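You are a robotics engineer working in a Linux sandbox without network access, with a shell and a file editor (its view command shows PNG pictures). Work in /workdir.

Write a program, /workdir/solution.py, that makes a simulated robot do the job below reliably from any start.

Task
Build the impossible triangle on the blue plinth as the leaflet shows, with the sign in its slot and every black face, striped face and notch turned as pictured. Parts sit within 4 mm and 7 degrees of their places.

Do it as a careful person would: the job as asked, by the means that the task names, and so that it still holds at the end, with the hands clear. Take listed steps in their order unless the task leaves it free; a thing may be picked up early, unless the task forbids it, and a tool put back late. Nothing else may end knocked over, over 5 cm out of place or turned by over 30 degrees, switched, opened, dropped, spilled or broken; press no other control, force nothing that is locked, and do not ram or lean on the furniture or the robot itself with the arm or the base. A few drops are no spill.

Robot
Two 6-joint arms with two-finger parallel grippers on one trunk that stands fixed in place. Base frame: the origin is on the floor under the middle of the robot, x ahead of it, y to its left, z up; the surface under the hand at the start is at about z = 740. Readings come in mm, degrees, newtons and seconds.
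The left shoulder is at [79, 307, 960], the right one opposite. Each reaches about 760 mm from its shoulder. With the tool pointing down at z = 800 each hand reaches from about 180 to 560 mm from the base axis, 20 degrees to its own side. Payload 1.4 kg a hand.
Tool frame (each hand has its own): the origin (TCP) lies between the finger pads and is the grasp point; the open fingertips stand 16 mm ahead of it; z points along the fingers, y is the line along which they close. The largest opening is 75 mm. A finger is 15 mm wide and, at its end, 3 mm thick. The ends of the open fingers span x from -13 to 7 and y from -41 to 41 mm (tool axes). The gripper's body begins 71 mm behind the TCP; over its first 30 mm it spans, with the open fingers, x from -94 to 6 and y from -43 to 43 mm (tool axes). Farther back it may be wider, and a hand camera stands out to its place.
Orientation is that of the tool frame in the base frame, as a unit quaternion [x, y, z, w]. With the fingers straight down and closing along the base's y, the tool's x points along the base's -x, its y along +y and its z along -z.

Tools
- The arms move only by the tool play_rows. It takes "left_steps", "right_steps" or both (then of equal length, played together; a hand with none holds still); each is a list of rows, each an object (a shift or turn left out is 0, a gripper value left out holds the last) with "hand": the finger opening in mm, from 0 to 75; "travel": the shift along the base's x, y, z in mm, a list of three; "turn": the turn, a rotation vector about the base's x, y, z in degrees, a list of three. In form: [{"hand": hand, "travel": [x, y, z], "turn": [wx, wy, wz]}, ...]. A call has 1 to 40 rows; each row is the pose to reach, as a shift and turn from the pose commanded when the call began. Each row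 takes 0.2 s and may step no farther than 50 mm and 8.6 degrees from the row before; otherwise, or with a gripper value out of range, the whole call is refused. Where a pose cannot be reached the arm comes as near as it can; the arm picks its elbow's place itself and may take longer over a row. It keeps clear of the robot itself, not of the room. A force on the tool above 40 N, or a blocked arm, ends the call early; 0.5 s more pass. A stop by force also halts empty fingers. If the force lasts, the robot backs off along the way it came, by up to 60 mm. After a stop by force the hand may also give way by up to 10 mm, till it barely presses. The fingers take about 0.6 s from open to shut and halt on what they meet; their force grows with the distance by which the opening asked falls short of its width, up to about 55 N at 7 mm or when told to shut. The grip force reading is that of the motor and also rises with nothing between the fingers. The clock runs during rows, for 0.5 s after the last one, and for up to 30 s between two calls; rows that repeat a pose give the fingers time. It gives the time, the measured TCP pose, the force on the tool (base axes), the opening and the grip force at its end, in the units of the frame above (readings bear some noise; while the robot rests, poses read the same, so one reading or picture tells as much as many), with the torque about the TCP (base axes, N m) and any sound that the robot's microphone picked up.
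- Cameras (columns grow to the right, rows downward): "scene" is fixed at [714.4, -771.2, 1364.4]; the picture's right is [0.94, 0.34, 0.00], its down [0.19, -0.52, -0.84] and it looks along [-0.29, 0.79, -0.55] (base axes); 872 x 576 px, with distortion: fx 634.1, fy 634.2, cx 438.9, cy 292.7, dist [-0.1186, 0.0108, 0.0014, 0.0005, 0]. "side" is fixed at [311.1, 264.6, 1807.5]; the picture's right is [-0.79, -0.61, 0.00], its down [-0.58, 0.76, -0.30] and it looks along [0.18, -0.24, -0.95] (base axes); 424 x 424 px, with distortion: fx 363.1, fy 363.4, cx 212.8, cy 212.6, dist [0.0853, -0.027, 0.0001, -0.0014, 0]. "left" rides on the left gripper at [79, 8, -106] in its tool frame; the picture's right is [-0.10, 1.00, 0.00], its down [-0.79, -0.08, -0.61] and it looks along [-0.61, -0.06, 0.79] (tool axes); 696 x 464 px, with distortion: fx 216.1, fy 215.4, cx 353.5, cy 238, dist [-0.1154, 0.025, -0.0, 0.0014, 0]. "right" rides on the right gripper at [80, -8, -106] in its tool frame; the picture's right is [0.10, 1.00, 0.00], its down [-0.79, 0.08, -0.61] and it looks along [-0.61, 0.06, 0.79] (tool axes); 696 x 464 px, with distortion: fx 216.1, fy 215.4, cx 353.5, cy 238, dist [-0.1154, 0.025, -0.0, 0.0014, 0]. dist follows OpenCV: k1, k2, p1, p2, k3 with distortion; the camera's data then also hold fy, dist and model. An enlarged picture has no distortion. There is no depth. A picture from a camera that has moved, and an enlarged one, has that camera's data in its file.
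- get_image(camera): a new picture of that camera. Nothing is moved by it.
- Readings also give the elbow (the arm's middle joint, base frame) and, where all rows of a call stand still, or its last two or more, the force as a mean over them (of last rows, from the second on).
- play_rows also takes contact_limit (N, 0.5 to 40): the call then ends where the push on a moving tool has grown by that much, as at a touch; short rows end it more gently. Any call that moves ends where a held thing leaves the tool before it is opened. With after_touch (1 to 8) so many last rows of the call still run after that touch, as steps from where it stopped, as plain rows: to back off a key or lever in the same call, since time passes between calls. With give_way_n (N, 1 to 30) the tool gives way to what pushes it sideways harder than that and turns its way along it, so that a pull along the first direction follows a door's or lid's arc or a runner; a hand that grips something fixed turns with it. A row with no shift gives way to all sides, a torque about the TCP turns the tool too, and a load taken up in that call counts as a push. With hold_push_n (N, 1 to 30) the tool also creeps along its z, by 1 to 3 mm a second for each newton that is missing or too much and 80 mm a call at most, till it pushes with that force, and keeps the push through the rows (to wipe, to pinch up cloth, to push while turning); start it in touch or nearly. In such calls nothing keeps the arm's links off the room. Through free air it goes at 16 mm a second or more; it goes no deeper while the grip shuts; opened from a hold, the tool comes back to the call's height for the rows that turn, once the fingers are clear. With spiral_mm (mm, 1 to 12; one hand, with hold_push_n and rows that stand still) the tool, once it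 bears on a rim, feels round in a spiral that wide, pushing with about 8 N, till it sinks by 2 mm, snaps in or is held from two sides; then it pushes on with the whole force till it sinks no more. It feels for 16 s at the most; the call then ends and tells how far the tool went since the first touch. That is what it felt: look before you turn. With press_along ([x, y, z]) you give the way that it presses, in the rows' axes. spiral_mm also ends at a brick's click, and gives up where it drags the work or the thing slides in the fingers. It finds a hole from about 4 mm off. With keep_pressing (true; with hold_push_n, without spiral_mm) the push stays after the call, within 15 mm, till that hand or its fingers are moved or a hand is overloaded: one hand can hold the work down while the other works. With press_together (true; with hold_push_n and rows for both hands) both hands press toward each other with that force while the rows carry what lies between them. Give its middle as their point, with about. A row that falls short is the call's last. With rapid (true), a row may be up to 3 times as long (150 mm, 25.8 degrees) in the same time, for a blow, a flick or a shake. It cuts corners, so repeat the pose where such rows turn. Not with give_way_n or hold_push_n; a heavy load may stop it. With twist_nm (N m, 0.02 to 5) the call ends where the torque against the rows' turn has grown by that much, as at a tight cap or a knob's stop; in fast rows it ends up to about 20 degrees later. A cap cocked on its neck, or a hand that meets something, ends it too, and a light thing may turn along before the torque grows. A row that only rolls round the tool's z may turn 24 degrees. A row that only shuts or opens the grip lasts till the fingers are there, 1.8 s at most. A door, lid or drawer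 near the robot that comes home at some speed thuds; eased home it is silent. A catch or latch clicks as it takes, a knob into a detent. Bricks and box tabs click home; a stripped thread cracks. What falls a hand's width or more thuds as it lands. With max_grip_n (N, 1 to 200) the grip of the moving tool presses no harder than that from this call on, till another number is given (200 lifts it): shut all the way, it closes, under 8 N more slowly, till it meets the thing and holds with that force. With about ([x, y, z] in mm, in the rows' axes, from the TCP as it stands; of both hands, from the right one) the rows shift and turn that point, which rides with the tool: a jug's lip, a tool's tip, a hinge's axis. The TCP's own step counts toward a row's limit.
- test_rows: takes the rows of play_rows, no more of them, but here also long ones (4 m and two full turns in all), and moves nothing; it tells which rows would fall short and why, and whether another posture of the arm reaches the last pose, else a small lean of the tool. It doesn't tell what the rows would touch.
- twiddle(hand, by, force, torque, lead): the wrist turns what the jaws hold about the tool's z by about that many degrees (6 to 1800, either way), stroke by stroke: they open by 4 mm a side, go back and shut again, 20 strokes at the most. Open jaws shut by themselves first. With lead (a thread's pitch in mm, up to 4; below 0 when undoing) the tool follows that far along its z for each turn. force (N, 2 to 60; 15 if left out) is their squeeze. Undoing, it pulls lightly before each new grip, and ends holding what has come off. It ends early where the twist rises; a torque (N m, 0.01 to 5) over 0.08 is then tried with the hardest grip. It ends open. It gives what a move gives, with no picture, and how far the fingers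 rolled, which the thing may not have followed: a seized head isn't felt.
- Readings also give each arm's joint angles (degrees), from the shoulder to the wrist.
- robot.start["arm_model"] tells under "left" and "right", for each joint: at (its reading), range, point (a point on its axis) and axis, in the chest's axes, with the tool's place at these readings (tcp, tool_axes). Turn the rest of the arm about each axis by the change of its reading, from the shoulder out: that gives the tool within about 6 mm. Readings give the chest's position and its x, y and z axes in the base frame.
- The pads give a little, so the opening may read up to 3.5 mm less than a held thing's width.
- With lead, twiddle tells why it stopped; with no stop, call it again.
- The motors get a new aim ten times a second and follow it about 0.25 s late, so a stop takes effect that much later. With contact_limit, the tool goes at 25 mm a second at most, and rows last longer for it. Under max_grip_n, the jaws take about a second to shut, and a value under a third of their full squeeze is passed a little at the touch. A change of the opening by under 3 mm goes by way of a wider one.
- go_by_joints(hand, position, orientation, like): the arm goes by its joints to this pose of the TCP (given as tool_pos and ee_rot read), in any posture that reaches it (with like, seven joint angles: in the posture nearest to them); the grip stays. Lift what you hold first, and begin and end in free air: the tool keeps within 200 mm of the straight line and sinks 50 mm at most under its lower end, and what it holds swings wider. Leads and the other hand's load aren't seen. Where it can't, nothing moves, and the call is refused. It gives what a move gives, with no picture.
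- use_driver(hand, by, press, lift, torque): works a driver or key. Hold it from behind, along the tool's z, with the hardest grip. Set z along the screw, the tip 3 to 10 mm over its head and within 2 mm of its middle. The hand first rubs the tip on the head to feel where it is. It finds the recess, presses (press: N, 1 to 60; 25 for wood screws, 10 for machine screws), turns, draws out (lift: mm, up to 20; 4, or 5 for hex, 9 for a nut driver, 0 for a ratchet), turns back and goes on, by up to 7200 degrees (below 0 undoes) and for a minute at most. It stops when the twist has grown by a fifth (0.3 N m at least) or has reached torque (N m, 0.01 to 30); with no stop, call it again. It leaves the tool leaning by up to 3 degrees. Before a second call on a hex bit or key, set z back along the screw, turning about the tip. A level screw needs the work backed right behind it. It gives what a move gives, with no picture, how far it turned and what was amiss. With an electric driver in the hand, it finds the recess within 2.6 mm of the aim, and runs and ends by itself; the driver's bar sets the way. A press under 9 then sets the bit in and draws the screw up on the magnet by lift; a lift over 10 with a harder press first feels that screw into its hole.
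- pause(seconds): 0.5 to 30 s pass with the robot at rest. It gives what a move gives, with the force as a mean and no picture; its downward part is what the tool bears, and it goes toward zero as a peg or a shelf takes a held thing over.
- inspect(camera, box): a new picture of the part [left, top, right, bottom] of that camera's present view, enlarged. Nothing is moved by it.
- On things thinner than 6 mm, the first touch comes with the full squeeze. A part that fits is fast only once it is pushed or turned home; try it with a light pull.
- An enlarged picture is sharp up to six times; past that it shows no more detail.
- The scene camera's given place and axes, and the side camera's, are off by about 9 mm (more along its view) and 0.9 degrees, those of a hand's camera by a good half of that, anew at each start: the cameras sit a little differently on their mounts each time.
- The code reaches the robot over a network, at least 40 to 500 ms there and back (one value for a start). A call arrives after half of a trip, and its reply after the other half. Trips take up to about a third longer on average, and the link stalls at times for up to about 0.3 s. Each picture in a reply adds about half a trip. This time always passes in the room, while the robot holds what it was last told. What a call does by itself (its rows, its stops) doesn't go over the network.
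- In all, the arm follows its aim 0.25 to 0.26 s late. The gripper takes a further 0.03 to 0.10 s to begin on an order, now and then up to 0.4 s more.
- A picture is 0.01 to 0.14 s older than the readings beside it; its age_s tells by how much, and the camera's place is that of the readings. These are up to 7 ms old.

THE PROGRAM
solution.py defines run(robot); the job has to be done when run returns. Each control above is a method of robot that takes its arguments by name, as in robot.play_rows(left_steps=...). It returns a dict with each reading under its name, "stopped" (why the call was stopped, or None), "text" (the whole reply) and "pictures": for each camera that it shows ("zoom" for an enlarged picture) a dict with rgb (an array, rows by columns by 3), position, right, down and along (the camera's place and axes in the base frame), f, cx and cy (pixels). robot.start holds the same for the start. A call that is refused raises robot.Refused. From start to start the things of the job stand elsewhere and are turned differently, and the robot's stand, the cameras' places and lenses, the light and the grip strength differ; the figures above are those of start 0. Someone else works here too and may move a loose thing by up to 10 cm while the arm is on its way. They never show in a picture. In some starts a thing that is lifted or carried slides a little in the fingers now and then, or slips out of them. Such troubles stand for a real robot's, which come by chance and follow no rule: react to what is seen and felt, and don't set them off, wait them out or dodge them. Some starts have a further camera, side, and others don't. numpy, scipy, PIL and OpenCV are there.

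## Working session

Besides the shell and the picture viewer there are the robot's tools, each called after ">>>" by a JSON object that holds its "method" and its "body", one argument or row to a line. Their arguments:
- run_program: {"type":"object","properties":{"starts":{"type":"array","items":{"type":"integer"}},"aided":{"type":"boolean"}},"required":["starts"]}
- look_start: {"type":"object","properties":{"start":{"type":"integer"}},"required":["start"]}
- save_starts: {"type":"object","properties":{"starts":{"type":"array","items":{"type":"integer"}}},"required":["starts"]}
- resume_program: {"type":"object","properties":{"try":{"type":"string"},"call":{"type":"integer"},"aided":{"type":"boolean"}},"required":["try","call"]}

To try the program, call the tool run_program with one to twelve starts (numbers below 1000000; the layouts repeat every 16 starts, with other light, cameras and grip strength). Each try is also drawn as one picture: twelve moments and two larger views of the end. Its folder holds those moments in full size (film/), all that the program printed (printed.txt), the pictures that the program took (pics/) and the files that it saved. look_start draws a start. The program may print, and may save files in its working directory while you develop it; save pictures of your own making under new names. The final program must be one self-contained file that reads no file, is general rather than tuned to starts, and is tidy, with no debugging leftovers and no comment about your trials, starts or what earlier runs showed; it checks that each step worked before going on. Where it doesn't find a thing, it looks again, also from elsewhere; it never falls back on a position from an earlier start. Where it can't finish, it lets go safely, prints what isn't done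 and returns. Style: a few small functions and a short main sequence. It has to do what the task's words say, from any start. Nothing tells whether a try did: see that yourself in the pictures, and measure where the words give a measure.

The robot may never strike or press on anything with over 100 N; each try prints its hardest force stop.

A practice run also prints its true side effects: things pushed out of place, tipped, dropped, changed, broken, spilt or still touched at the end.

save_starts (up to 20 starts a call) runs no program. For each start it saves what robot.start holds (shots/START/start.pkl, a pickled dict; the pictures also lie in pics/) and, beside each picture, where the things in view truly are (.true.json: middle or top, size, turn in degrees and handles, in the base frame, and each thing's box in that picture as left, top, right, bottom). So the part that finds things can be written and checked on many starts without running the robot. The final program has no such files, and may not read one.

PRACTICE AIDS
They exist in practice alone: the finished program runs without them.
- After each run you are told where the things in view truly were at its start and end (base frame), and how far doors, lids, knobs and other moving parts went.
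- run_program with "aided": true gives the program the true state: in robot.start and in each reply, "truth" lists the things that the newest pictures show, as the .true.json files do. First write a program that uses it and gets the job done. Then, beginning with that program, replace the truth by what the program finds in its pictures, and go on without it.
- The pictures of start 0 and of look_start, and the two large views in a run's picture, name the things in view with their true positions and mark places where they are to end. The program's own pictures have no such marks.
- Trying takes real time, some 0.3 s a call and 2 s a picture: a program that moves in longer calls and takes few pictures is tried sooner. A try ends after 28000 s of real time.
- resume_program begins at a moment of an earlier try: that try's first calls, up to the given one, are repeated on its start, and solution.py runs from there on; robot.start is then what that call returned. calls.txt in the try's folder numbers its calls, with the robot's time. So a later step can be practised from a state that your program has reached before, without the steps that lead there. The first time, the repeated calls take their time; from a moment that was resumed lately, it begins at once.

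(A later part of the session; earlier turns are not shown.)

```bash
cd /workdir; ls; wc -l src/*; cat src/10_geometry* src/20_shapes* src/30_vision*
```

```text
dev
final_a.py
pics
runs
shots
solution.py
src
src_021
src_030
src_a
start0
view
   97 src/10_geometry.py
  148 src/20_shapes.py
  171 src/30_vision.py
   90 src/35_things.py
   78 src/38_search.py
   56 src/40_kin.py
  135 src/50_arm.py
   89 src/60_plan.py
  159 src/70_skills.py
  139 src/80_bench.py
  103 src/90_main.py
 1265 total
"""Builds the impossible triangle on the blue plinth. Lengths are in mm, angles in degrees."""
import collections
import functools
import itertools

import cv2
import numpy as np
from numpy.linalg import inv, norm
from scipy.optimize import linear_sum_assignment
from scipy.spatial import ConvexHull
from scipy.spatial.transform import Rotation

X, Y, Z = np.eye(3)


class Trouble(Exception):
    """A step did not work."""


# ---------------------------------------------------------------- poses and solids

def pose(position=(0, 0, 0), turn=(0, 0, 0)):
    """The 4 x 4 pose, or a stack of them, with this position and rotation vector."""
    position, turn = np.broadcast_arrays(np.asarray(position, float), np.asarray(turn, float))
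    result = np.tile(np.eye(4), position.shape[:-1] + (1, 1))
    result[..., :3, :3] = Rotation.from_rotvec(np.radians(turn)).as_matrix()
    result[..., :3, 3] = position
    return result


def moved(frame, points):
    return points @ np.swapaxes(frame[..., :3, :3], -1, -2) + frame[..., None, :3, 3]


def gap(start, goal):
    """The shift and turn, in the outer axes, that lead from one pose to another."""
    turn = Rotation.from_matrix(goal[..., :3, :3] @ np.swapaxes(start[..., :3, :3], -1, -2))
    return np.concatenate([goal[..., :3, 3] - start[..., :3, 3], turn.as_rotvec(degrees=True)], -1)


def nudged(frame, step):
    result = pose(turn=step[..., 3:]) @ frame
    result[..., :3, 3] = frame[..., :3, 3] + step[..., :3]
    return result


def raised(frame, height):
    return pose(height * Z) @ frame


def leaning(heading, lean, position=(0, 0, 0)):
    """The tool pointing down, then leaned towards a heading; the fingers close across the heading."""
    heading, lean = np.broadcast_arrays(heading, lean)
    return pose(position, heading[..., None] * Z) @ pose(turn=(180 - lean)[..., None] * Y)


def yaws(step):
    return pose(turn=np.outer(np.arange(0, 360, step), Z))


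def within(step, shift, turn):
    return norm(step[:3]) < shift and norm(step[3:]) < turn


class Solid:
    """A convex body: its bounding planes, its edges with their faces' normals, and points along these."""

    def __init__(self, corners):
        hull = ConvexHull(corners)
        self.planes = np.unique(hull.equations.round(5), axis=0)
        self.corners = hull.points[hull.vertices]
        touching = np.abs(self.corners @ self.planes[:, :3].T + self.planes[:, 3]) < 0.01
        self.edges = [(*self.corners[[i, j]], self.planes[touching[i] & touching[j], :3])
                      for i, j in itertools.combinations(range(len(self.corners)), 2) if sum(touching[i] & touching[j]) > 1]
        self.points = np.vstack([np.linspace(a, b, int(norm(b - a) / 8) + 2) for a, b, _ in self.edges])

    def heights(self, points):
        return points @ self.planes[:, :3].T + self.planes[:, 3]

    def hides(self, eye, points, margin):
        near, far = self.heights(eye) - margin, self.heights(points) - margin
        crossing = near / np.where(near == far, 1e-9, near - far)
        enter = np.where(near > 0, crossing, 0).max(-1)
        leave = np.where(far > 0, crossing, 1).min(-1)
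        return (enter < leave) & ~((near > 0) & (far > 0)).any(-1)


def box_corners(centre, size):
    return np.array(list(itertools.product((-.5, .5), repeat=3))) * size + centre


def clearance(frames, body, obstacles):
    """How near a body of solids comes to other solids, at each pose of a stack."""
    theirs = moved(inv(frames), np.vstack([moved(at, solid.points) for solid, at in obstacles]))
    mine = moved(frames, np.vstack([moved(at, solid.corners) for solid, at in body]))
    return np.min([solid.heights(moved(inv(at), points)).max(-1).min(-1)
                   for solids, points in ((body, theirs), (obstacles, mine)) for solid, at in solids], 0)
# ---------------------------------------------------------------- what the kit and the hand look like
# A mark is a point on an edge that shows in pictures. Its rows are: the point, the way along the
# edge, the way across it, a normal that has to face the eye, a normal that has to face away (or
# zero), and the mix of red, green and blue that rises across it. The way across is as long as the
# free room to the next such edge.

POINT, ALONG, ACROSS, FRONT, BACK, TINT = range(6)
LIGHTER = np.array([.3, .4, .3])
LESS_BLUE = np.array([.9, 0, -.6])
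LESS_BROWN = np.array([-.7, 0, 1.])
LESS_YELLOW = np.array([-.5, -.4, .9])

BOARD_HEIGHT = 24
BOARD_SIDE = 22
HOLE_DEPTH = 14
PLAY = .8
CUBE = np.array([32., 32, 32])
PEG = np.array([12., 12, 26])
SIGN = np.array([50., 6, 36])
PRINT_BORDER = .8
HEADINGS, LEANS, SHORT_BY = (grid.ravel() for grid in np.mgrid[0:360:90, -180:180:5, 0:8:7])


def edge(start, end, across, front, tint, back=(0, 0, 0), spacing=4., room=50.):
    start, end = np.asarray(start, float), np.asarray(end, float)
    length = norm(end - start)
    count = max(1, round(length / spacing))
    return np.array([[start + (end - start) * (i + 1) / (count + 1), (end - start) / length,
                      across / norm(across) * room, front, back, tint] for i in range(count)])


def outline(centre, size, normal, tint, rim=0, spacing=4.):
    """Marks round a rectangle; rim is 1 for its edges against the background, -1 for the others."""
    u, v = (axis * size / 2 for axis in (X, Y, Z) if axis @ normal == 0)
    return np.vstack([edge(centre + a - b, centre + a + b, a, normal, tint, rim * a / norm(a), spacing)
                      for a, b in ((u, v), (-u, v), (v, u), (-v, u))])


def silhouette(centre, size, tint, spacing=4.):
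    return np.vstack([outline(centre + n * size / 2, size, n, tint, 1, spacing) for n in (X, Y, Z, -X, -Y, -Z)])


def cube_marks():
    stripes = [edge((x + side * .85, 16 * face, -18), (x + side * .85, 16 * face, 18), side * X, face * Y,
                    LIGHTER, spacing=12, room=3.7)
               for x in 3.72 * np.arange(-3.5, 4) for side in (-1, 1) for face in (-1, 1)]
    peg = silhouette(-29 * Z, PEG, LESS_BLUE, 3)
    return np.vstack(stripes + [silhouette(0 * Z, CUBE, LIGHTER), peg[peg[:, POINT, 2] < -17], TOP_FACE, UNDERSIDE])


def notched_marks():
    marks = cube_marks()
    uncut = marks[:, POINT, 2] < marks[:, POINT, 0] + 11
    rim = np.array([(4, 15, 16), (4, -4, 16), (-8, -4, 16), (4, -16, 16)])
    return np.vstack([marks[uncut]] + [edge(a, b, np.cross(b - a, Z), Z, -Z, spacing=2) for a, b in zip(rim, rim[1:])])


def sign_marks():
    """Its outline, and the groove and the top edge on its ends, which tell its pose when it is seen end on."""
    contour = [edge(a, b, front + back, front, LESS_YELLOW, back, np.sqrt(norm(b - a)) / 2.2)
               for a, b, normals in Solid(CHAMFERED_PLATE).edges for front, back in (normals, normals[::-1])]
    return np.vstack(contour + [edge((25 * end, -3, z), (25 * end, 3, z), way * Z, end * X, LIGHTER, spacing=1, room=9)
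                                for end in (-1, 1) for z, way in ((-4, -1), (17.6, 1))])


class Kind:
    """A kind of loose part. The hand aims at `grip` from `depth` away, and its plug ends `foot` under its origin."""

    def __init__(self, name, solids, marks, turns=(0, 180), grip=4, depth=0, body=CUBE, plug=PEG, foot=42):
        self.name, self.marks, self.body, self.plug, self.foot = name, marks, body, plug, foot
        self.holds = leaning(HEADINGS, LEANS, grip * Z) @ pose(np.outer(depth + SHORT_BY, -Z))
        self.solids = [Solid(corners) for corners in solids]
        self.corners = np.vstack(solids)
        self.symmetries, self.yaws = pose(turn=np.outer(turns, Z)), range(0, 360 // len(turns), 90)

    def lying(self, frame, height=0):
        """That pose, let down till the part's lowest point is at this height."""
        return raised(frame, height - moved(frame, self.corners)[:, 2].min())

    def width(self, heading):
        return self.body[0 if heading % 180 else 1]

    def seated(self, x, y, z=0, yaw=0):
        """Its pose in the hole whose mouth is at x, y, z."""
        return pose((x, y, z + self.foot - HOLE_DEPTH), yaw * Z)


TOP_FACE, UNDERSIDE = (outline(16 * normal, CUBE - 2 * PRINT_BORDER, normal, -LIGHTER) for normal in (Z, -Z))
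BLOCK, STEM = box_corners(0, CUBE), box_corners(-29 * Z, PEG)
CUT_BLOCK = [c for c in BLOCK if c[2] < c[0] + 12] + [(x, y, x + 12) for x in (-16, 4) for y in (-16, 16)]
CHAMFERED_PLATE = [*box_corners(.6 * Z, SIGN - 1.2 * Z), *box_corners(0, SIGN - (2.4, 2.4, 0))]
SOME_CUBE = Kind("cube", [BLOCK, STEM], TOP_FACE)
PLAIN = Kind("plain cube", [BLOCK, STEM], cube_marks())
SOCKET = Kind("socket cube", [BLOCK, STEM], np.vstack([cube_marks(), outline(16 * Z, PEG + PLAY, Z, Z, spacing=2.5)]))
NOTCHED = Kind("notched cube", [CUT_BLOCK + [(-8, -4, 16), (-16, 4, 8)], STEM], notched_marks(),
               turns=(0,), grip=0)
TITLE = Kind("sign", [CHAMFERED_PLATE], sign_marks(), grip=8, depth=12, body=SIGN, plug=SIGN, foot=18)

FACES = pose(turn=[90 * X, -90 * X, 90 * Y, -90 * Y, 180 * X, 0 * X])

Step = collections.namedtuple("Step", "kind seat")
STEPS = [Step(kind, kind.seated(*place)) for kind, *place in (
    (TITLE, 48, 66), (SOCKET, 66, -66), (PLAIN, -66, -66), (PLAIN, -66, 66), (PLAIN, -66, 22), (PLAIN, -66, -22),
    (PLAIN, -22, -66), (PLAIN, 22, -66), (SOCKET, 66, -66, 44), (NOTCHED, 66, -66, 88))]


class Pattern:
    """A kind of board; its origin is the middle of its top."""

    def __init__(self, name, size, tint, play, holes, slots=()):
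        self.name, self.tint, self.holes = name, tint, holes
        self.size = np.array([*size, BOARD_SIDE])
        middle = -BOARD_SIDE / 2 * Z
        self.solids = [Solid(box_corners(middle, self.size))]
        mouths = [outline(np.array([x, y, 0]), plug + play, Z, LIGHTER, spacing=3.5)
                  for plug, places in ((PEG, holes), (SIGN, slots)) for x, y in places]
        self.marks = np.vstack(mouths + [silhouette(middle, self.size, tint, 6),
                                         outline(0 * Z, self.size, Z, -LIGHTER, -1, 9)])


PLINTH = Pattern("plinth", (184, 184), LESS_BLUE, PLAY,
                 [(-66, y) for y in (-66, -22, 22, 66)] + [(x, -66) for x in (-22, 22, 66)], [(48, 66)])
HOLDER = Pattern("holder", (124, 190), LESS_BROWN, 2, [(x, y) for y in (-68, 2) for x in (-35, 35)])
TABLE_TOP = Pattern("fallen part", (400, 400), LIGHTER, 0, [])
HOLDER_SEATS = [[(PLAIN, 35, 69), (TITLE, 0, 69)]] + [[(kind, x, y) for kind in (PLAIN, SOCKET, NOTCHED)]
                                                      for x, y in HOLDER.holes]

# A finger, level by level from its tip: z, least x, and y of its inside and outside from the pad.
FINGER = np.array([(16, -5, 0, 3), (-13, -29, .5, 7.5), (-34, -50, 1, 16), (-54, -96, 2, 26), (-68, -96, 2, 26)])
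FINGER_BACK = 7.5
FINGERS = {side: [Solid([(x, side * y, z) for z, least, *ys in FINGER[i:i + 2] for x in (least, FINGER_BACK) for y in ys])
                  for i in range(len(FINGER) - 1)] for side in (-1, 1)}
FINGER_OUTLINE = np.array([(-36.6, .9, -23.6), (-5.9, -.4, 12.8), (5.4, .2, 15.6),
                           (6.9, 2.3, 14.3), (7.5, 6.8, -13.6), (8.5, 16.5, -39)])
PALM = [Solid(box_corners((-45, 0, -79), (102, 88, 26))), Solid(box_corners((-54, 0, -135), (76, 58, 90)))]
CAMERA_BODY = Solid(moved(pose((86, 0, -116), -37.5 * Y), box_corners(0, (24, 40, 20))))


def hand_solids(opening, frame=np.eye(4)):
    """The hand's solids, without its camera, each with its pose."""
    fingers = [(solid, frame @ pose(side * opening / 2 * Y)) for side in FINGERS for solid in FINGERS[side]]
    return fingers + [(solid, frame) for solid in PALM]


def finger_marks(opening):
    lines = {side: (FINGER_OUTLINE + opening / 2 * Y) * (1, side, 1) for side in (-1, 1)}
    return np.vstack([edge(a, b, across, X - Z, LIGHTER, spacing=2) for side, line in lines.items()
                      for a, b, across in zip(line, line[1:], (-side * Y, -side * Y, Z, side * Y, side * Y))])
# ---------------------------------------------------------------- fitting shapes to pictures

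Fit = collections.namedtuple("Fit", "pose found shown")
Fit.share = property(lambda fit: fit.found / max(fit.shown, 1))
Fit.score = property(lambda fit: 2 * fit.found - fit.shown)
best_of = functools.partial(max, key=lambda fit: fit.score)
RANDOM = np.random.default_rng(0)


def camera_pose(picture):
    axes = np.array([picture["right"], picture["down"], picture["along"]])
    return pose(picture["position"], Rotation.from_matrix(axes.T).as_rotvec(degrees=True))


class View:
    """A picture, with the pose that its camera is taken to have."""

    def __init__(self, picture, camera):
        self.rgb = cv2.GaussianBlur(np.asarray(picture["rgb"], np.float32), (0, 0), .6)
        self.size = np.array(self.rgb.shape[1::-1])
        self.focal = np.array([picture["f"], picture.get("fy", picture["f"])])
        self.centre = np.array([picture["cx"], picture["cy"]])
        self.dist = np.array(picture.get("dist", np.zeros(5)), float)
        self.move_to(camera)

    def move_to(self, camera):
        self.eye, self.axes = camera[:3, 3], camera[:3, :3].T

    def pixels(self, points):
        local = (points - self.eye) @ self.axes.T
        flat = np.clip(local[..., :2] / np.maximum(local[..., 2:], 1), -9, 9)
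        square = (flat ** 2).sum(-1, keepdims=True)
        return flat * (1 + self.dist[0] * square + self.dist[1] * square ** 2) * self.focal + self.centre

    def contains(self, pixels):
        return ((pixels > 3) & (pixels < self.size - 4)).all(-1)

    def colours(self, pixels):
        table = pixels.reshape(len(pixels), -1, 2).astype(np.float32)
        found = cv2.remap(self.rgb, table, None, cv2.INTER_CUBIC, borderMode=cv2.BORDER_REPLICATE)
        return found.reshape(pixels.shape[:-1] + (3,))


class Camera:
    """A fixed camera."""

    def __init__(self, robot, name):
        self.robot, self.name, self.lens = robot, name, robot.start["pictures"][name]

    def call(self, control, **arguments):
        try:
            return getattr(self.robot, control)(**arguments)
        except self.robot.Refused as refusal:
            raise Trouble(refusal) from refusal

    def place(self, picture=None):
        return camera_pose(picture or self.lens)

    def view(self, box=None):
        if box is None:
            picture = self.call("get_image", camera=self.name)["pictures"][self.name]
        else:
            height, width = np.shape(self.lens["rgb"])[:2]
            box = np.clip(box, [0, 0, 30, 30], [width - 30, height - 30, width, height]).round().astype(int).tolist()
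            picture = self.call("inspect", camera=self.name, box=box)["pictures"]["zoom"]
        return View(picture, self.place(picture))

    def close_up(self, frame, size):
        """An enlarged view of a box of this size round a pose."""
        pixels = View(self.lens, self.place()).pixels(moved(frame, box_corners(0, size)))
        return self.view([*pixels.min(0), *pixels.max(0)])


def placed(marks, frame):
    result = marks.copy()
    result[:, :TINT] = marks[:, :TINT] @ frame[:3, :3].T
    result[:, POINT] += frame[:3, 3]
    return result


def hidden(eye, points, solids, margin):
    result = np.zeros(len(points), bool)
    for solid, frame in solids:
        result |= solid.hides(moved(inv(frame), eye), moved(inv(frame), points), margin)
    return result


def in_sight(view, marks, own, frame, others):
    """The marks that the camera sees of a thing at this pose, past its own and other solids."""
    eye = moved(inv(frame), view.eye[None])[0]
    rays = eye - marks[:, POINT]
    rays /= norm(rays, axis=1, keepdims=True)
    front, back = (rays * marks[:, FRONT]).sum(1), (rays * marks[:, BACK]).sum(1)
    marks = marks[(front > np.where(back, .01, .1)) & (back < .01)]
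    points = moved(frame, marks[:, POINT])
    return marks[view.contains(view.pixels(points)) & ~hidden(eye, marks[:, POINT], own, -.2)
                 & ~hidden(view.eye, points, others, .7)]


def edge_axes(view, marks):
    """Each placed mark's pixel, its ways along and across the edge there, and its room in pixels."""
    pixels = view.pixels(marks[:, POINT])
    along = view.pixels(marks[:, POINT] + marks[:, ALONG]) - pixels
    along /= norm(along, axis=1, keepdims=True) + 1e-9
    across = along[:, ::-1] * (1, -1)
    room = ((view.pixels(marks[:, POINT] + marks[:, ACROSS] / 100) - pixels) * across).sum(1) * 100
    return pixels, along, across * np.sign(room)[:, None], np.abs(room)


def edge_offsets(view, marks, radius):
    """How far across each placed mark its edge lies in the picture, how clear it is, and which way."""
    pixels, along, across, room = edge_axes(view, marks)
    steps = np.arange(-radius - 1.5, radius + 1.6, .5)
    lines = pixels[:, None] + steps[:, None] * across[:, None]
    colours = np.mean([view.colours(lines + k * along[:, None]) for k in (-1.5, 0, 1.5)], 0)
    level = (colours * marks[:, None, TINT]).sum(-1)
    rise = level[:, 4:] - level[:, :-4]
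    before, peak, after = rise[:, :-2], rise[:, 1:-1], rise[:, 2:]
    clarity = np.clip(peak / (colours[:, 3:-3].mean(-1) + 25) * 8 - .4, 0, 1) * (peak >= before) * (peak > after)
    clarity *= (peak > .3 * peak.max(1, keepdims=True)) * (room > 2 * radius)[:, None]
    best = np.arange(len(marks)), (clarity * (1.5 - np.abs(steps[3:-3]) / radius)).argmax(1)
    fine = (after - before)[best] / np.maximum((2 * peak - before - after)[best], 1e-6) / 4
    return steps[3:-3][best[1]] + np.clip(fine, -.25, .25), clarity[best], across


def rough_fit(view, marks, frames, pivot, spread, reach):
    """Breeds poses from the given ones, till the colours differ most across the marks."""
    marks = marks[norm(marks[:, ACROSS], axis=1) > 10]
    marks = marks[RANDOM.permutation(len(marks))[:130]]
    for scale in .68 ** np.arange(7):
        frames = frames[RANDOM.integers(len(frames), size=max(len(frames), 260))]
        steps = RANDOM.normal(size=(len(frames), 6)) * spread * scale
        frames = pose(pivot + steps[:, :3], steps[:, 3:]) @ pose(-pivot) @ frames
        way = marks[:, ACROSS] / 50 * reach * scale * RANDOM.uniform(.5, 1.5, (len(marks), 1))
        inner, outer = (view.colours(view.pixels(moved(frames, marks[:, POINT] + k * way))) for k in (-1, 1))
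        rise = ((outer - inner) * marks[:, TINT]).sum(-1) / ((outer + inner).mean(-1) + 50)
        frames = frames[np.argsort(-np.clip(rise * 6, -.3, 1).sum(1))[:16]]
    return frames[0]


def fine_fit(view, marks, own, frame, others, spread, radii=(10, 6, 3, 2, 2)):
    """Lays the marks on their edges; spread tells how far from the given pose the thing may be."""
    expected = frame
    for index, radius in enumerate(radii):
        if index in (0, len(radii) - 2):
            shown = in_sight(view, marks, own, frame, others)
        if len(shown) < 8:
            return Fit(expected, 0, len(shown))
        offsets, clarity, across = edge_offsets(view, placed(shown, frame), radius)
        trials = view.pixels(moved(nudged(frame, np.eye(7, 6, -1) * .01), shown[:, POINT]))
        rates = ((trials[1:] - trials[0]) * across).sum(-1).T * 100
        left = offsets
        for scale in radius * np.array([.7, .5, .3, .2]):
            weight = clarity / (1 + (left / scale) ** 2) ** 2 / (radius / 2) ** 2
            step = np.linalg.solve(rates.T * weight @ rates + np.diag(spread ** -2.),
                                   rates.T @ (weight * offsets) + gap(frame, expected) / spread ** 2)
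            left = offsets - rates @ step
        frame = nudged(frame, step)
    usable = edge_axes(view, placed(shown, frame))[3] > 2 * radii[-1]
    return Fit(frame, int(((clarity > .2) & (np.abs(left) < 1.2)).sum()), int(usable.sum()))


def best_fit(view, marks, own, frame, others, spread, pivot=None, reach=8, rounds=4):
    """Fits a shape near a pose, and searches round that pose while the fit is poor."""
    best = fine_fit(view, marks, own, frame, others, 2 * spread)
    shown = in_sight(view, marks, own, frame, others)
    for scale, enough in ((1, .8), (1.6, .7), (2.2, .65), (2.8, .6))[:rounds]:
        if best.share < enough and len(shown) > 15:
            guess = rough_fit(view, shown, frame[None], frame[:3, 3] if pivot is None else pivot, spread * scale, reach)
            best = best_of([best, fine_fit(view, marks, own, guess, others, 2 * spread)])
    return best
```

```bash
cd /workdir; cat src/35_things* src/38_search*
```

```text
# ---------------------------------------------------------------- the things on the table

TABLE = 740
BOARD_TOP = TABLE + BOARD_HEIGHT
PLANAR = [0, 1, 5]
TRUNK = Solid(box_corners((130, 0, TABLE + 150), (80, 700, 300)))


def levelled(frame, over_board, height=BOARD_TOP):
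    """The pose of a board that lies flat on the table, from that of something with a known pose over it."""
    turn = frame @ inv(over_board)
    level = pose(turn=np.degrees(np.arctan2(turn[1, 0] - turn[0, 1], turn[0, 0] + turn[1, 1])) * Z)
    return pose((*(frame - level @ over_board)[:2, 3], height)) @ level


class Part:
    """A loose part, with its pose on the board or in the hand that has it."""

    def __init__(self, kind, owner, local):
        self.kind, self.owner, self.local = kind, owner, local
        self.origin, self.grasp = (owner, local), None
        owner.parts.append(self)

    @property
    def pose(self):
        return self.owner.pose @ self.local

    def solids(self, frame=None):
        return [(solid, self.pose if frame is None else frame) for solid in self.kind.solids]

    def pass_to(self, owner, local):
        self.owner.parts.remove(self)
        self.owner, self.local = owner, local
        owner.parts.append(self)

    def fit(self, view, others, spread, turn=0):
        pivot = (self.owner.pose @ (self.local[:, 3] * [1, 1, 0, 1]))[:3]
        return best_fit(view, self.kind.marks, self.solids(np.eye(4)), self.pose @ pose(turn=turn * Z), others,
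                        np.repeat(spread, 3), pivot, reach=4)


class Board:
    """The plinth or a holder, with the parts that stand in it."""
    FEWEST_MARKS, SPREAD = 40, (6, 2.5)

    def __init__(self, pattern):
        self.pattern, self.pose, self.home, self.parts = pattern, None, None, []

    def solids(self, frame=None, without=None):
        frame = self.pose if frame is None else frame
        return [(self.pattern.solids[0], frame)] + [solid for part in self.parts if part is not without
                                                    for solid in part.solids(frame @ part.local)]

    def view_by(self, arm):
        return arm.view_ahead()

    def distance(self, spot):
        return self.pattern.solids[0].heights(moved(inv(self.pose), np.array([[*spot[:2], BOARD_TOP]]))).max()

    def parts_at(self, seat):
        return [part for part in self.parts if norm(gap(part.local, seat)[:3]) < 20]

    def marks(self, without=None):
        firm = [part for part in self.parts if part is not without and part.local[2, 3] < part.kind.foot]
        return np.vstack([self.pattern.marks] + [placed(part.kind.marks[::2], part.local) for part in firm])


class Ground(Board):
    """The table round a part that lies loose. That part, and a board beside it, show where it is."""
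    FEWEST_MARKS, SPREAD = 20, (9, 1.2)

    def __init__(self, spot, boards, beside=()):
        super().__init__(TABLE_TOP)
        self.pose = pose((*spot[:2], TABLE))
        self.around = [(solid, inv(self.pose) @ at) for solid, at in [*solids_of(boards), (TRUNK, np.eye(4))]]
        self.landmarks = [placed(board.marks(), inv(self.pose) @ board.pose) for board in beside]

    def solids(self, frame=None, without=None):
        frame = self.pose if frame is None else frame
        return super().solids(frame, without) + [(solid, frame @ at) for solid, at in self.around]

    def view_by(self, arm):
        return arm.close_up(self.parts[0].pose, (110, 110, 60))

    def marks(self, without=None):
        return np.vstack(self.landmarks + [placed(part.kind.marks, part.local) for part in self.parts])


def solids_of(things):
    return [solid for thing in things for solid in thing.solids()]
# ---------------------------------------------------------------- searching

def looks_like(thing, colours):
    """Where a map of the table, in shares of the table's own colour, may show a kind of board or part."""
    red, green, blue = np.moveaxis(colours, -1, 0)
    blueness = (blue - red) / (red + green + blue + .5)
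    if isinstance(thing, Pattern):
        return blueness * np.sign(thing.tint[0]) > .08
    if thing is TITLE:
        return blue < .55 * green - .05
    surroundings = cv2.medianBlur(np.uint8(100 * green.clip(0, 2)), 25) / 100
    return (np.abs(green - surroundings) > .15) & (np.abs(blueness - .02) < .1)


def coloured_spots(view, thing, size, known=(), least=.1):
    """The places on the table that have a thing's colour, past the known solids; the likeliest first."""
    grid = np.stack(np.meshgrid(np.arange(150, 780, 4), np.arange(-600, 600, 4), BOARD_TOP), -1)[:, :, 0]
    pixels = view.pixels(grid)
    colours, seen = view.colours(pixels), view.contains(pixels)
    if not seen.any():
        return []
    alike = seen & looks_like(thing, colours / (np.percentile(colours[seen], 65, axis=0) + 1))
    alike[alike] = ~hidden(view.eye, grid[alike], known, 3)
    share = cv2.GaussianBlur(np.float32(alike), (0, 0), size / 11, borderType=cv2.BORDER_CONSTANT)
    peaks = (share == cv2.dilate(share, np.ones((size // 4 + 1, size // 4 + 1)))) & (share > least)
    return grid[peaks][np.argsort(-share[peaks])]


def fit_any_turn(view, marks, own, starts, others, twins=yaws(90), spread=(20, 20, 0, 0, 0, 12)):
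    """Fits a shape near one of these poses, at any heading; then tries the turns that leave it much alike."""
    fits = [Fit(starts[0], 0, len(marks))]
    for start, heading in itertools.product(starts, range(0, 360, 30)):
        frame = nudged(start, np.append(0 * Z, heading * Z))
        shown = in_sight(view, marks, own, frame, others)
        if len(shown) > 30:
            frame = rough_fit(view, shown, frame[None], frame[:3, 3], np.array(spread), .8 * spread[0])
            fits.append(fine_fit(view, marks, own, frame, others, np.repeat([20., 4], 3), (14, 10, 6, 3, 2, 2)))
    return best_of(best_fit(view, marks, own, twin, others, np.repeat([4., 1.5], 3))
                   for twin in best_of(fits).pose @ twins)


def resting(kind, frame, eye):
    """A part's pose, slid along the line of sight till it rests on the table, and till it rests on a board."""
    ray = frame[:3, 3] - eye
    return [pose(ray / ray[2] * gap(frame, kind.lying(frame, height))[2]) @ frame for height in (TABLE, BOARD_TOP)]


def lettering(view, frame):
    """How much print there is on the upper half of the sign at this pose."""
    rows = np.array([(x, 0, z) for z in range(3, 13) for x in range(-15, 16)])
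    return np.median(np.abs(np.diff(view.colours(view.pixels(moved(frame, rows))) @ LIGHTER)))


def loose_pose(view, kind, spot, others):
    """The pose of a part that lies about at a spot, or None."""
    starts = [frame for face in FACES for frame in resting(kind, pose(spot) @ face, view.eye)]
    fit = fit_any_turn(view, kind.marks, [(solid, np.eye(4)) for solid in kind.solids], starts, others,
                       np.vstack(yaws(90)[:, None] @ FACES), (10, 10, 5, 8, 8, 12))
    frame, whole = fit.pose, view.contains(view.pixels(moved(fit.pose @ FACES, kind.corners))).all()
    if fit.share < .72 or fit.found < 35 or not whole:
        return None
    if kind is TITLE:
        frame = max(frame, frame @ pose(turn=180 * Y), key=functools.partial(lettering, view))
    up = frame[:3, :3] @ np.trunc(frame[2, :3] / np.cos(np.radians(10)))
    rests = resting(kind, nudged(frame, np.append(0 * Z, np.degrees(np.cross(up, Z)))), view.eye)
    return next((flat for flat in rests if up.any() and -6 < gap(frame, flat)[2] < 12), frame)


def identify(view, board, choices, others):
    """The kind and pose of the part that stands on a board, out of some kinds with their places; or None."""
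    guesses = [(kind, kind.seated(x, y, 0, yaw)) for kind, x, y in choices for yaw in kind.yaws]
    frame, foot = board.pose, moved(board.pose, np.array([[*choices[0][1:], 0]]))[0]
    for fit in (functools.partial(best_fit, pivot=foot, reach=4, rounds=1), functools.partial(fine_fit, radii=(3, 2, 2))):
        fits = [fit(view, kind.marks, [(solid, np.eye(4)) for solid in kind.solids], frame @ local, others,
                    np.repeat([.7, 3], 3)) for kind, local in guesses]
        best = int(np.argmax([fit.score for fit in fits]))
        frame = fits[best].pose @ inv(guesses[best][1])
    return guesses[best] if fits[best].found > 16 + .3 * fits[best].shown else None
```

```bash
cd /workdir; cat src/40_kin* src/50_arm* src/60_plan*
```

```text
# ---------------------------------------------------------------- the arms

class Chain:
    """An arm's six joints."""
    USED = [0, 1, 3, 4, 5, 6]
    MARGIN = 3
    EASY = np.array([0., 45, 65, 40, 90, 0])

    def __init__(self, start, side):
        model = start["arm_model"][side]
        axes, origin = np.array(start["chest axes"]), np.array(start["chest position"])
        self.at, self.range, points, directions = (np.array(model[key], float)[self.USED]
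                                                   for key in ("at", "range", "point", "axis"))
        self.range += (self.MARGIN, -self.MARGIN)
        self.points, self.axes = points @ axes + origin, directions @ axes
        self.tool = pose(model["tcp"] @ axes + origin,
                         Rotation.from_matrix((model["tool_axes"] @ axes).T).as_rotvec(degrees=True))
        upper, fore = np.diff(self.points[1:4], axis=0)
        self.length = norm(upper) + norm(fore)
        self.straight = self.at[2] - np.degrees(np.arccos(upper @ fore / norm(upper) / norm(fore)))

    def forward(self, angles):
        """The tool's poses, and how they change with each joint, for a stack of joint angles."""
        frame, lines = np.tile(np.eye(4), (len(angles), 1, 1)), []
        for point, axis, change in zip(self.points, self.axes, (angles - self.at).T):
            lines.append((frame[:, :3, :3] @ point + frame[:, :3, 3], frame[:, :3, :3] @ axis))
            frame = frame @ pose(point, np.outer(change, axis)) @ pose(-point)
        tool = frame @ self.tool
        return tool, np.stack([np.hstack([np.radians(np.cross(axis, tool[:, :3, 3] - point)), axis])
                               for point, axis in lines], -1)

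    def solve(self, goals):
        """Joint angles that come nearest to a stack of tool poses, and by how much they miss."""
        angles, weight = np.tile(self.EASY, (len(goals), 1)), np.array([1, 1, 1, 3., 3, 3])
        for _ in range(18):
            tool, rates = self.forward(angles)
            miss, rates = gap(tool, goals) * weight, rates * weight[:, None]
            for _ in range(3):
                back = rates.transpose(0, 2, 1)
                step = np.linalg.solve(back @ rates + .02 * np.eye(6), back @ miss[..., None])[..., 0]
                rates = rates * (self.bent(angles + np.sign(step)) != angles)[:, None]
            angles = self.bent(angles + step / np.maximum(1, np.abs(step).max(1, keepdims=True) / 30))
        return angles, norm(miss, axis=1)

    def bent(self, angles):
        """The nearest joint angles that are in range and don't stretch the elbow out."""
        return np.clip(angles, np.where(np.arange(6) == 2, self.straight + 14, self.range[:, 0]), self.range[:, 1])

    def spare(self, goals):
        """How much reach (mm) and joint travel (degrees) is left at each pose; below 0 if none."""
        angles, miss = self.solve(goals)
        stretch = self.length * (1 - np.cos(np.radians(angles[:, 2] - self.straight) / 2))
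        travel = np.minimum(angles - self.range[:, 0], self.range[:, 1] - angles).min(1)
        return np.where(miss < 1, np.minimum(stretch, travel), -miss)


TRAVEL_HEIGHT = TABLE + 200
AHEAD = np.array([-1.02, -1.05, 1.02, .3])
MOST_BIAS = np.array([25, 25, 9])
STIFFNESS = np.array([80, 80, 80, 10, 10, 10]) * 1000 * np.radians(1) ** 2
SHAKE = np.array([.7, 1.2, .8, 1.1, 1.1, 1.1])


class Arm(Camera):
    """An arm with its hand and camera. Its pose is the reading, put right by what the camera saw."""

    def __init__(self, robot, name):
        super().__init__(robot, name)
        self.chain, self.parts, self.bias, self.lag = Chain(robot.start, name), [], np.zeros(6), np.zeros(6)
        self.shoulder = self.chain.points[0]
        self.take(robot.start)
        self.aim, self.opening, self.travelled, self.parked = self.read, 75, True, False
        self.given_mount = self.mount = inv(self.read) @ camera_pose(self.lens)

    @property
    def pose(self):
        return nudged(self.read, self.bias)

    def take(self, reply):
        turn = Rotation.from_quat(reply[self.name + "_ee_rot"]).as_rotvec(degrees=True)
        self.read = pose(reply[self.name + "_tool_pos"], turn)
        self.width = reply[self.name + "_gripper_width"]

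    def solids(self):
        return hand_solids(self.width, self.pose) + solids_of(self.parts)

    def spare(self, tools):
        return self.chain.spare(nudged(np.array(tools), -self.bias))

    def play(self, aims):
        """Commands these poses, one a row."""
        for first in range(0, len(aims), 40):
            some = np.array(aims[first:first + 40])
            rows = [{"travel": step[:3].tolist(), "turn": step[3:].tolist(), "hand": float(self.opening)}
                    for step in gap(self.aim, some)]
            reply = self.call("play_rows", **{self.name + "_steps": rows})
            self.take(reply)
            stopped = reply["stopped"] or any("out of reach" in key for key in reply) and "out of reach"
            self.aim = self.read if stopped else some[-1]
            if stopped:
                raise Trouble(f"the {self.name} arm was stopped: {stopped}")

    def grip(self, opening):
        self.opening = opening
        self.play([self.aim] * 3)

    def path(self, goals, pace, rows=1, forces=0):
        """The commands that lead straight through these poses, with these forces (N) at the held part's foot."""
        angles = self.chain.solve(nudged(np.array(goals), self.lag - self.bias))[0]
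        tools, rates = self.chain.forward(angles)
        foot = sum((moved(part.local, -part.kind.foot * Z[None])[0] for part in self.parts), np.zeros(3))
        forces = np.broadcast_to(forces, (len(goals), 3))
        loads = np.hstack([forces, np.radians(np.cross(tools[:, :3, :3] @ foot, forces))])
        aims = [self.aim]
        for aim in self.chain.forward(self.chain.bent(angles + (loads[:, None] @ rates)[:, 0] / STIFFNESS))[0]:
            way = gap(aims[-1], aim)
            count = max(rows, int(max(norm(way[:3]), 5.5 * norm(way[3:])) / pace) + 1)
            aims += list(nudged(aims[-1], np.linspace(way / count, way, count)))
        return aims[1:]

    def glide(self, goals, pace=20):
        aims = self.path(goals, pace)
        self.play(aims + aims[-1:])

    def push(self, goals, forces=0, rows=4, fade=2, shake=.6):
        """Aims at these poses while shaking the joints a little, so that their friction lets go."""
        aims = self.path(goals, 10, rows, forces)
        angles = self.chain.solve(np.array(aims + aims[-1:] * fade))[0]
        wiggles = SHAKE * list(itertools.product((-1, 1), repeat=6))
        wiggle = wiggles[norm(wiggles @ self.chain.forward(angles)[1][-1].T * [1, 1, 1, 2, 2, 2], axis=1).argmin()]
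        left = np.arange(len(angles))[::-1]
        angles += np.outer(np.clip((left - 1) / fade, 0, 1) * (-1) ** left * shake, wiggle)
        self.play(self.chain.forward(angles)[0])

    def ease(self, goal):
        """Goes through free air to within a millimetre or two, and notes how far it trails its command."""
        self.push([goal], rows=2, fade=7, shake=1.)
        lag = gap(self.read, self.aim)
        if min(norm(lag[:3]), norm((lag - self.lag)[:3])) > 14:
            raise Trouble(f"something is in the way of the {self.name} hand")
        self.lag += .7 * (lag - self.lag)

    def travel(self, goal):
        """Goes up, across by the joints, and gently down to a pose."""
        ends = np.array([self.pose, goal])
        ends[:, 2, 3] = np.maximum(ends[:, 2, 3], TRAVEL_HEIGHT)
        start, end = self.chain.solve(nudged(ends, -self.bias))[0]
        shares = (1 - np.cos(np.linspace(0, np.pi, int(np.abs(end - start).max() / 8) + 4))) / 2
        across = nudged(self.chain.forward(start + np.outer(shares, end - start))[0], self.bias)
        self.travelled, self.parked = True, False
        aims = self.path([*across, *nudged(ends[1], np.linspace(0, gap(ends[1], goal), 6)[1:])], 40)
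        self.play(aims + aims[-1:] * 3)
        self.lag += .5 * (gap(self.read, self.aim) - self.lag)

    def park(self):
        """Goes to its own side, from where its camera overlooks the table."""
        if not self.parked:
            x, y, _ = self.shoulder
            self.travel(leaning(0, 20, (x + 230, 1.3 * y, TRAVEL_HEIGHT + 60)))
            self.parked = True

    def place(self, picture=None):
        if picture:
            self.read = camera_pose(picture) @ inv(self.given_mount)
        return self.pose @ self.mount

    def view_ahead(self):
        return self.view(AHEAD * self.lens["f"] + 2 * [self.lens["cx"], self.lens["cy"]])

    def calibrate(self):
        """Finds from the fingers in its picture where the camera truly sits on the hand."""
        view = self.view_ahead()
        fit = best_fit(view, finger_marks(self.width), [], self.pose, [], np.repeat([6, .4], 3), view.eye, 5)
        if fit.share < .5:
            raise Trouble(f"the {self.name} camera does not show the fingers")
        self.mount = inv(fit.pose) @ self.place()

    def look(self, board, gripped=None):
        """Finds a board in a new picture. It lies level, which tells the hand's true height and lean."""
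        view = board.view_by(self)
        fit = best_fit(view, board.marks(gripped), board.solids(np.eye(4)), board.pose, self.solids(),
                       np.repeat(board.SPREAD, 3), view.eye, 12)
        if fit.share < .55 or fit.found < board.FEWEST_MARKS:
            raise Trouble(f"the {board.pattern.name} is not where it was")
        over_board = inv(fit.pose) @ self.pose
        bias = gap(self.read, board.pose @ over_board)
        bias[PLANAR] = np.clip(bias[PLANAR], -MOST_BIAS, MOST_BIAS) if self.travelled else self.bias[PLANAR]
        board.pose = levelled(nudged(self.read, bias), over_board, board.pose[2, 3])
        self.bias, self.travelled = gap(self.read, board.pose @ over_board), False
        view.move_to(self.place())
        return view
# ---------------------------------------------------------------- choosing a grasp

Grasp = collections.namedtuple("Grasp", "choice arm part hold width")
SPARE_OPENING = 18
HEADROOM = 8
AWKWARD, UNUSABLE = -20, -1000


def ease_of(arm, tools, opening, obstacles):
    """Rates tool poses by the reach and the room that they leave; the camera has to see the fingertips."""
    spare = arm.spare([*tools, *raised(tools, 55)]).reshape(2, -1).min(0)
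    fit = (spare > 4) & ~hidden(raised(tools @ arm.mount, -12)[:, :3, 3], raised(tools, 10)[:, :3, 3], obstacles, 0)
    room = np.zeros(len(tools))
    if fit.any():
        room[fit] = clearance(tools[fit], hand_solids(opening) + [(CAMERA_BODY, np.eye(4))], obstacles)
    return np.where(room > 1.5, -110 / np.clip(spare - 7, 2.5, 55) - 20 / np.clip(room, 1.5, 12), UNUSABLE)


def ratings(arms, kind, frames, obstacles):
    """Rates the holds on a part at each of these poses, by arm and hold."""
    tools = np.array(frames)[:, None] @ kind.holds
    leans = np.degrees(np.arctan2(-tools[..., 2, 0], -tools[..., 2, 2]))
    upright = (np.abs(leans - 8) < 50) & (np.abs(tools[..., 2, 1]) < .5)
    result = np.full((len(frames), len(arms), len(LEANS)), float(UNUSABLE))
    for (index, arm), heading in itertools.product(enumerate(arms), (0, 90)):
        some = upright & (HEADINGS % 180 == heading)
        if some.any():
            result[:, index][some] = ease_of(arm, tools[some], kind.width(heading) + SPARE_OPENING, obstacles)
    return result - (np.abs(leans - 12) / 16 + 10 * (np.abs(leans - 25) > 27) + 3 * SHORT_BY)[:, None]


def picking_ratings(arms, part):
    if part.owner not in arms:
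        frame = raised(part.pose, HEADROOM * isinstance(part.owner, Ground))
        return ratings(arms, part.kind, [frame], part.owner.solids(without=part))[0]
    result = np.full((len(arms), len(LEANS)), UNUSABLE)
    result[part.grasp.choice] = 0
    return result


def placing_ratings(bench, step):
    """Rates the holds on a step's part in its seat, among the parts of the steps before."""
    plinth, (kind, seat) = bench.plinth, STEPS[step]
    built = [(solid, plinth.pose @ at) for other, at in STEPS[:step] for solid in other.solids]
    return ratings(bench.arms, kind, plinth.pose @ seat @ kind.symmetries, plinth.solids()[:1] + built).max(0)


def best_grasp(arms, part, merits):
    if merits.max() <= UNUSABLE:
        raise Trouble(f"no hand can bring the {part.kind.name} to its place")
    arm, hold = choice = np.unravel_index(merits.argmax(), merits.shape)
    return Grasp(choice, arms[arm], part, part.kind.holds[hold], part.kind.width(HEADINGS[hold]))


def free_holes(bench, part):
    """The seats for a part in the holders, each with the ratings of the holds on it there."""
    kind = part.kind
    for holder, (fitting, x, y), yaw in itertools.product(bench.holders, sum(HOLDER_SEATS[1:], []), kind.yaws):
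        seat = kind.seated(x, y, 0, yaw)
        if fitting is kind and set(holder.parts_at(seat)) <= {part}:
            frames = holder.pose @ seat @ kind.symmetries
            yield ratings(bench.arms, kind, frames, holder.solids(without=part)).max(0), holder, seat


def resting_places(bench, kind):
    """The ways to lay a part on the free table, each with the ratings of the holds on it there."""
    seats = [kind.lying(yaw @ face) for yaw in yaws(30) for face in FACES[:2 if kind is TITLE else 5]]
    for ground in bench.clearings():
        for there, seat in zip(ratings(bench.arms, kind, raised(ground.pose @ seats, HEADROOM), ground.solids()), seats):
            yield there, ground, seat


def plan_move(bench, parts, todo):
    """The grasp on one of these parts that suits the next step and leaves good ones for the later steps;
    and where that part goes: to the plinth, or to a stop on the way where it is taken anew."""
    kind, seat = STEPS[todo[0]]
    placing = [placing_ratings(bench, step) for step in todo if STEPS[step].kind is kind][:len(parts)]
    picking = np.array([picking_ratings(bench.arms, part) for part in parts], float)
    picking -= bench.troubles * RANDOM.uniform(0, 3, (len(parts), len(bench.arms), 4))[..., HEADINGS // 90]
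    merits = (np.array(placing)[:, None] + picking).max((2, 3))
    best = linear_sum_assignment(merits.clip(1.5 * AWKWARD), maximize=True)[1][0]
    routes, stops = [(placing[0], bench.plinth, seat)], []
    if merits[0, best] < AWKWARD:
        stops = [*free_holes(bench, parts[best]), *(resting_places(bench, kind) if parts[best] is bench.stray else [])]
    for _ in range(4):
        onward = np.max([route[0] for route in routes], 0)
        routes[1:] = [(there + (there + onward).max(), *stop) for there, *stop in stops]
    onward, board, seat = max(routes, key=lambda route: (picking[best] + route[0]).max())
    return best_grasp(bench.arms, parts[best], picking[best] + onward), board, seat
```

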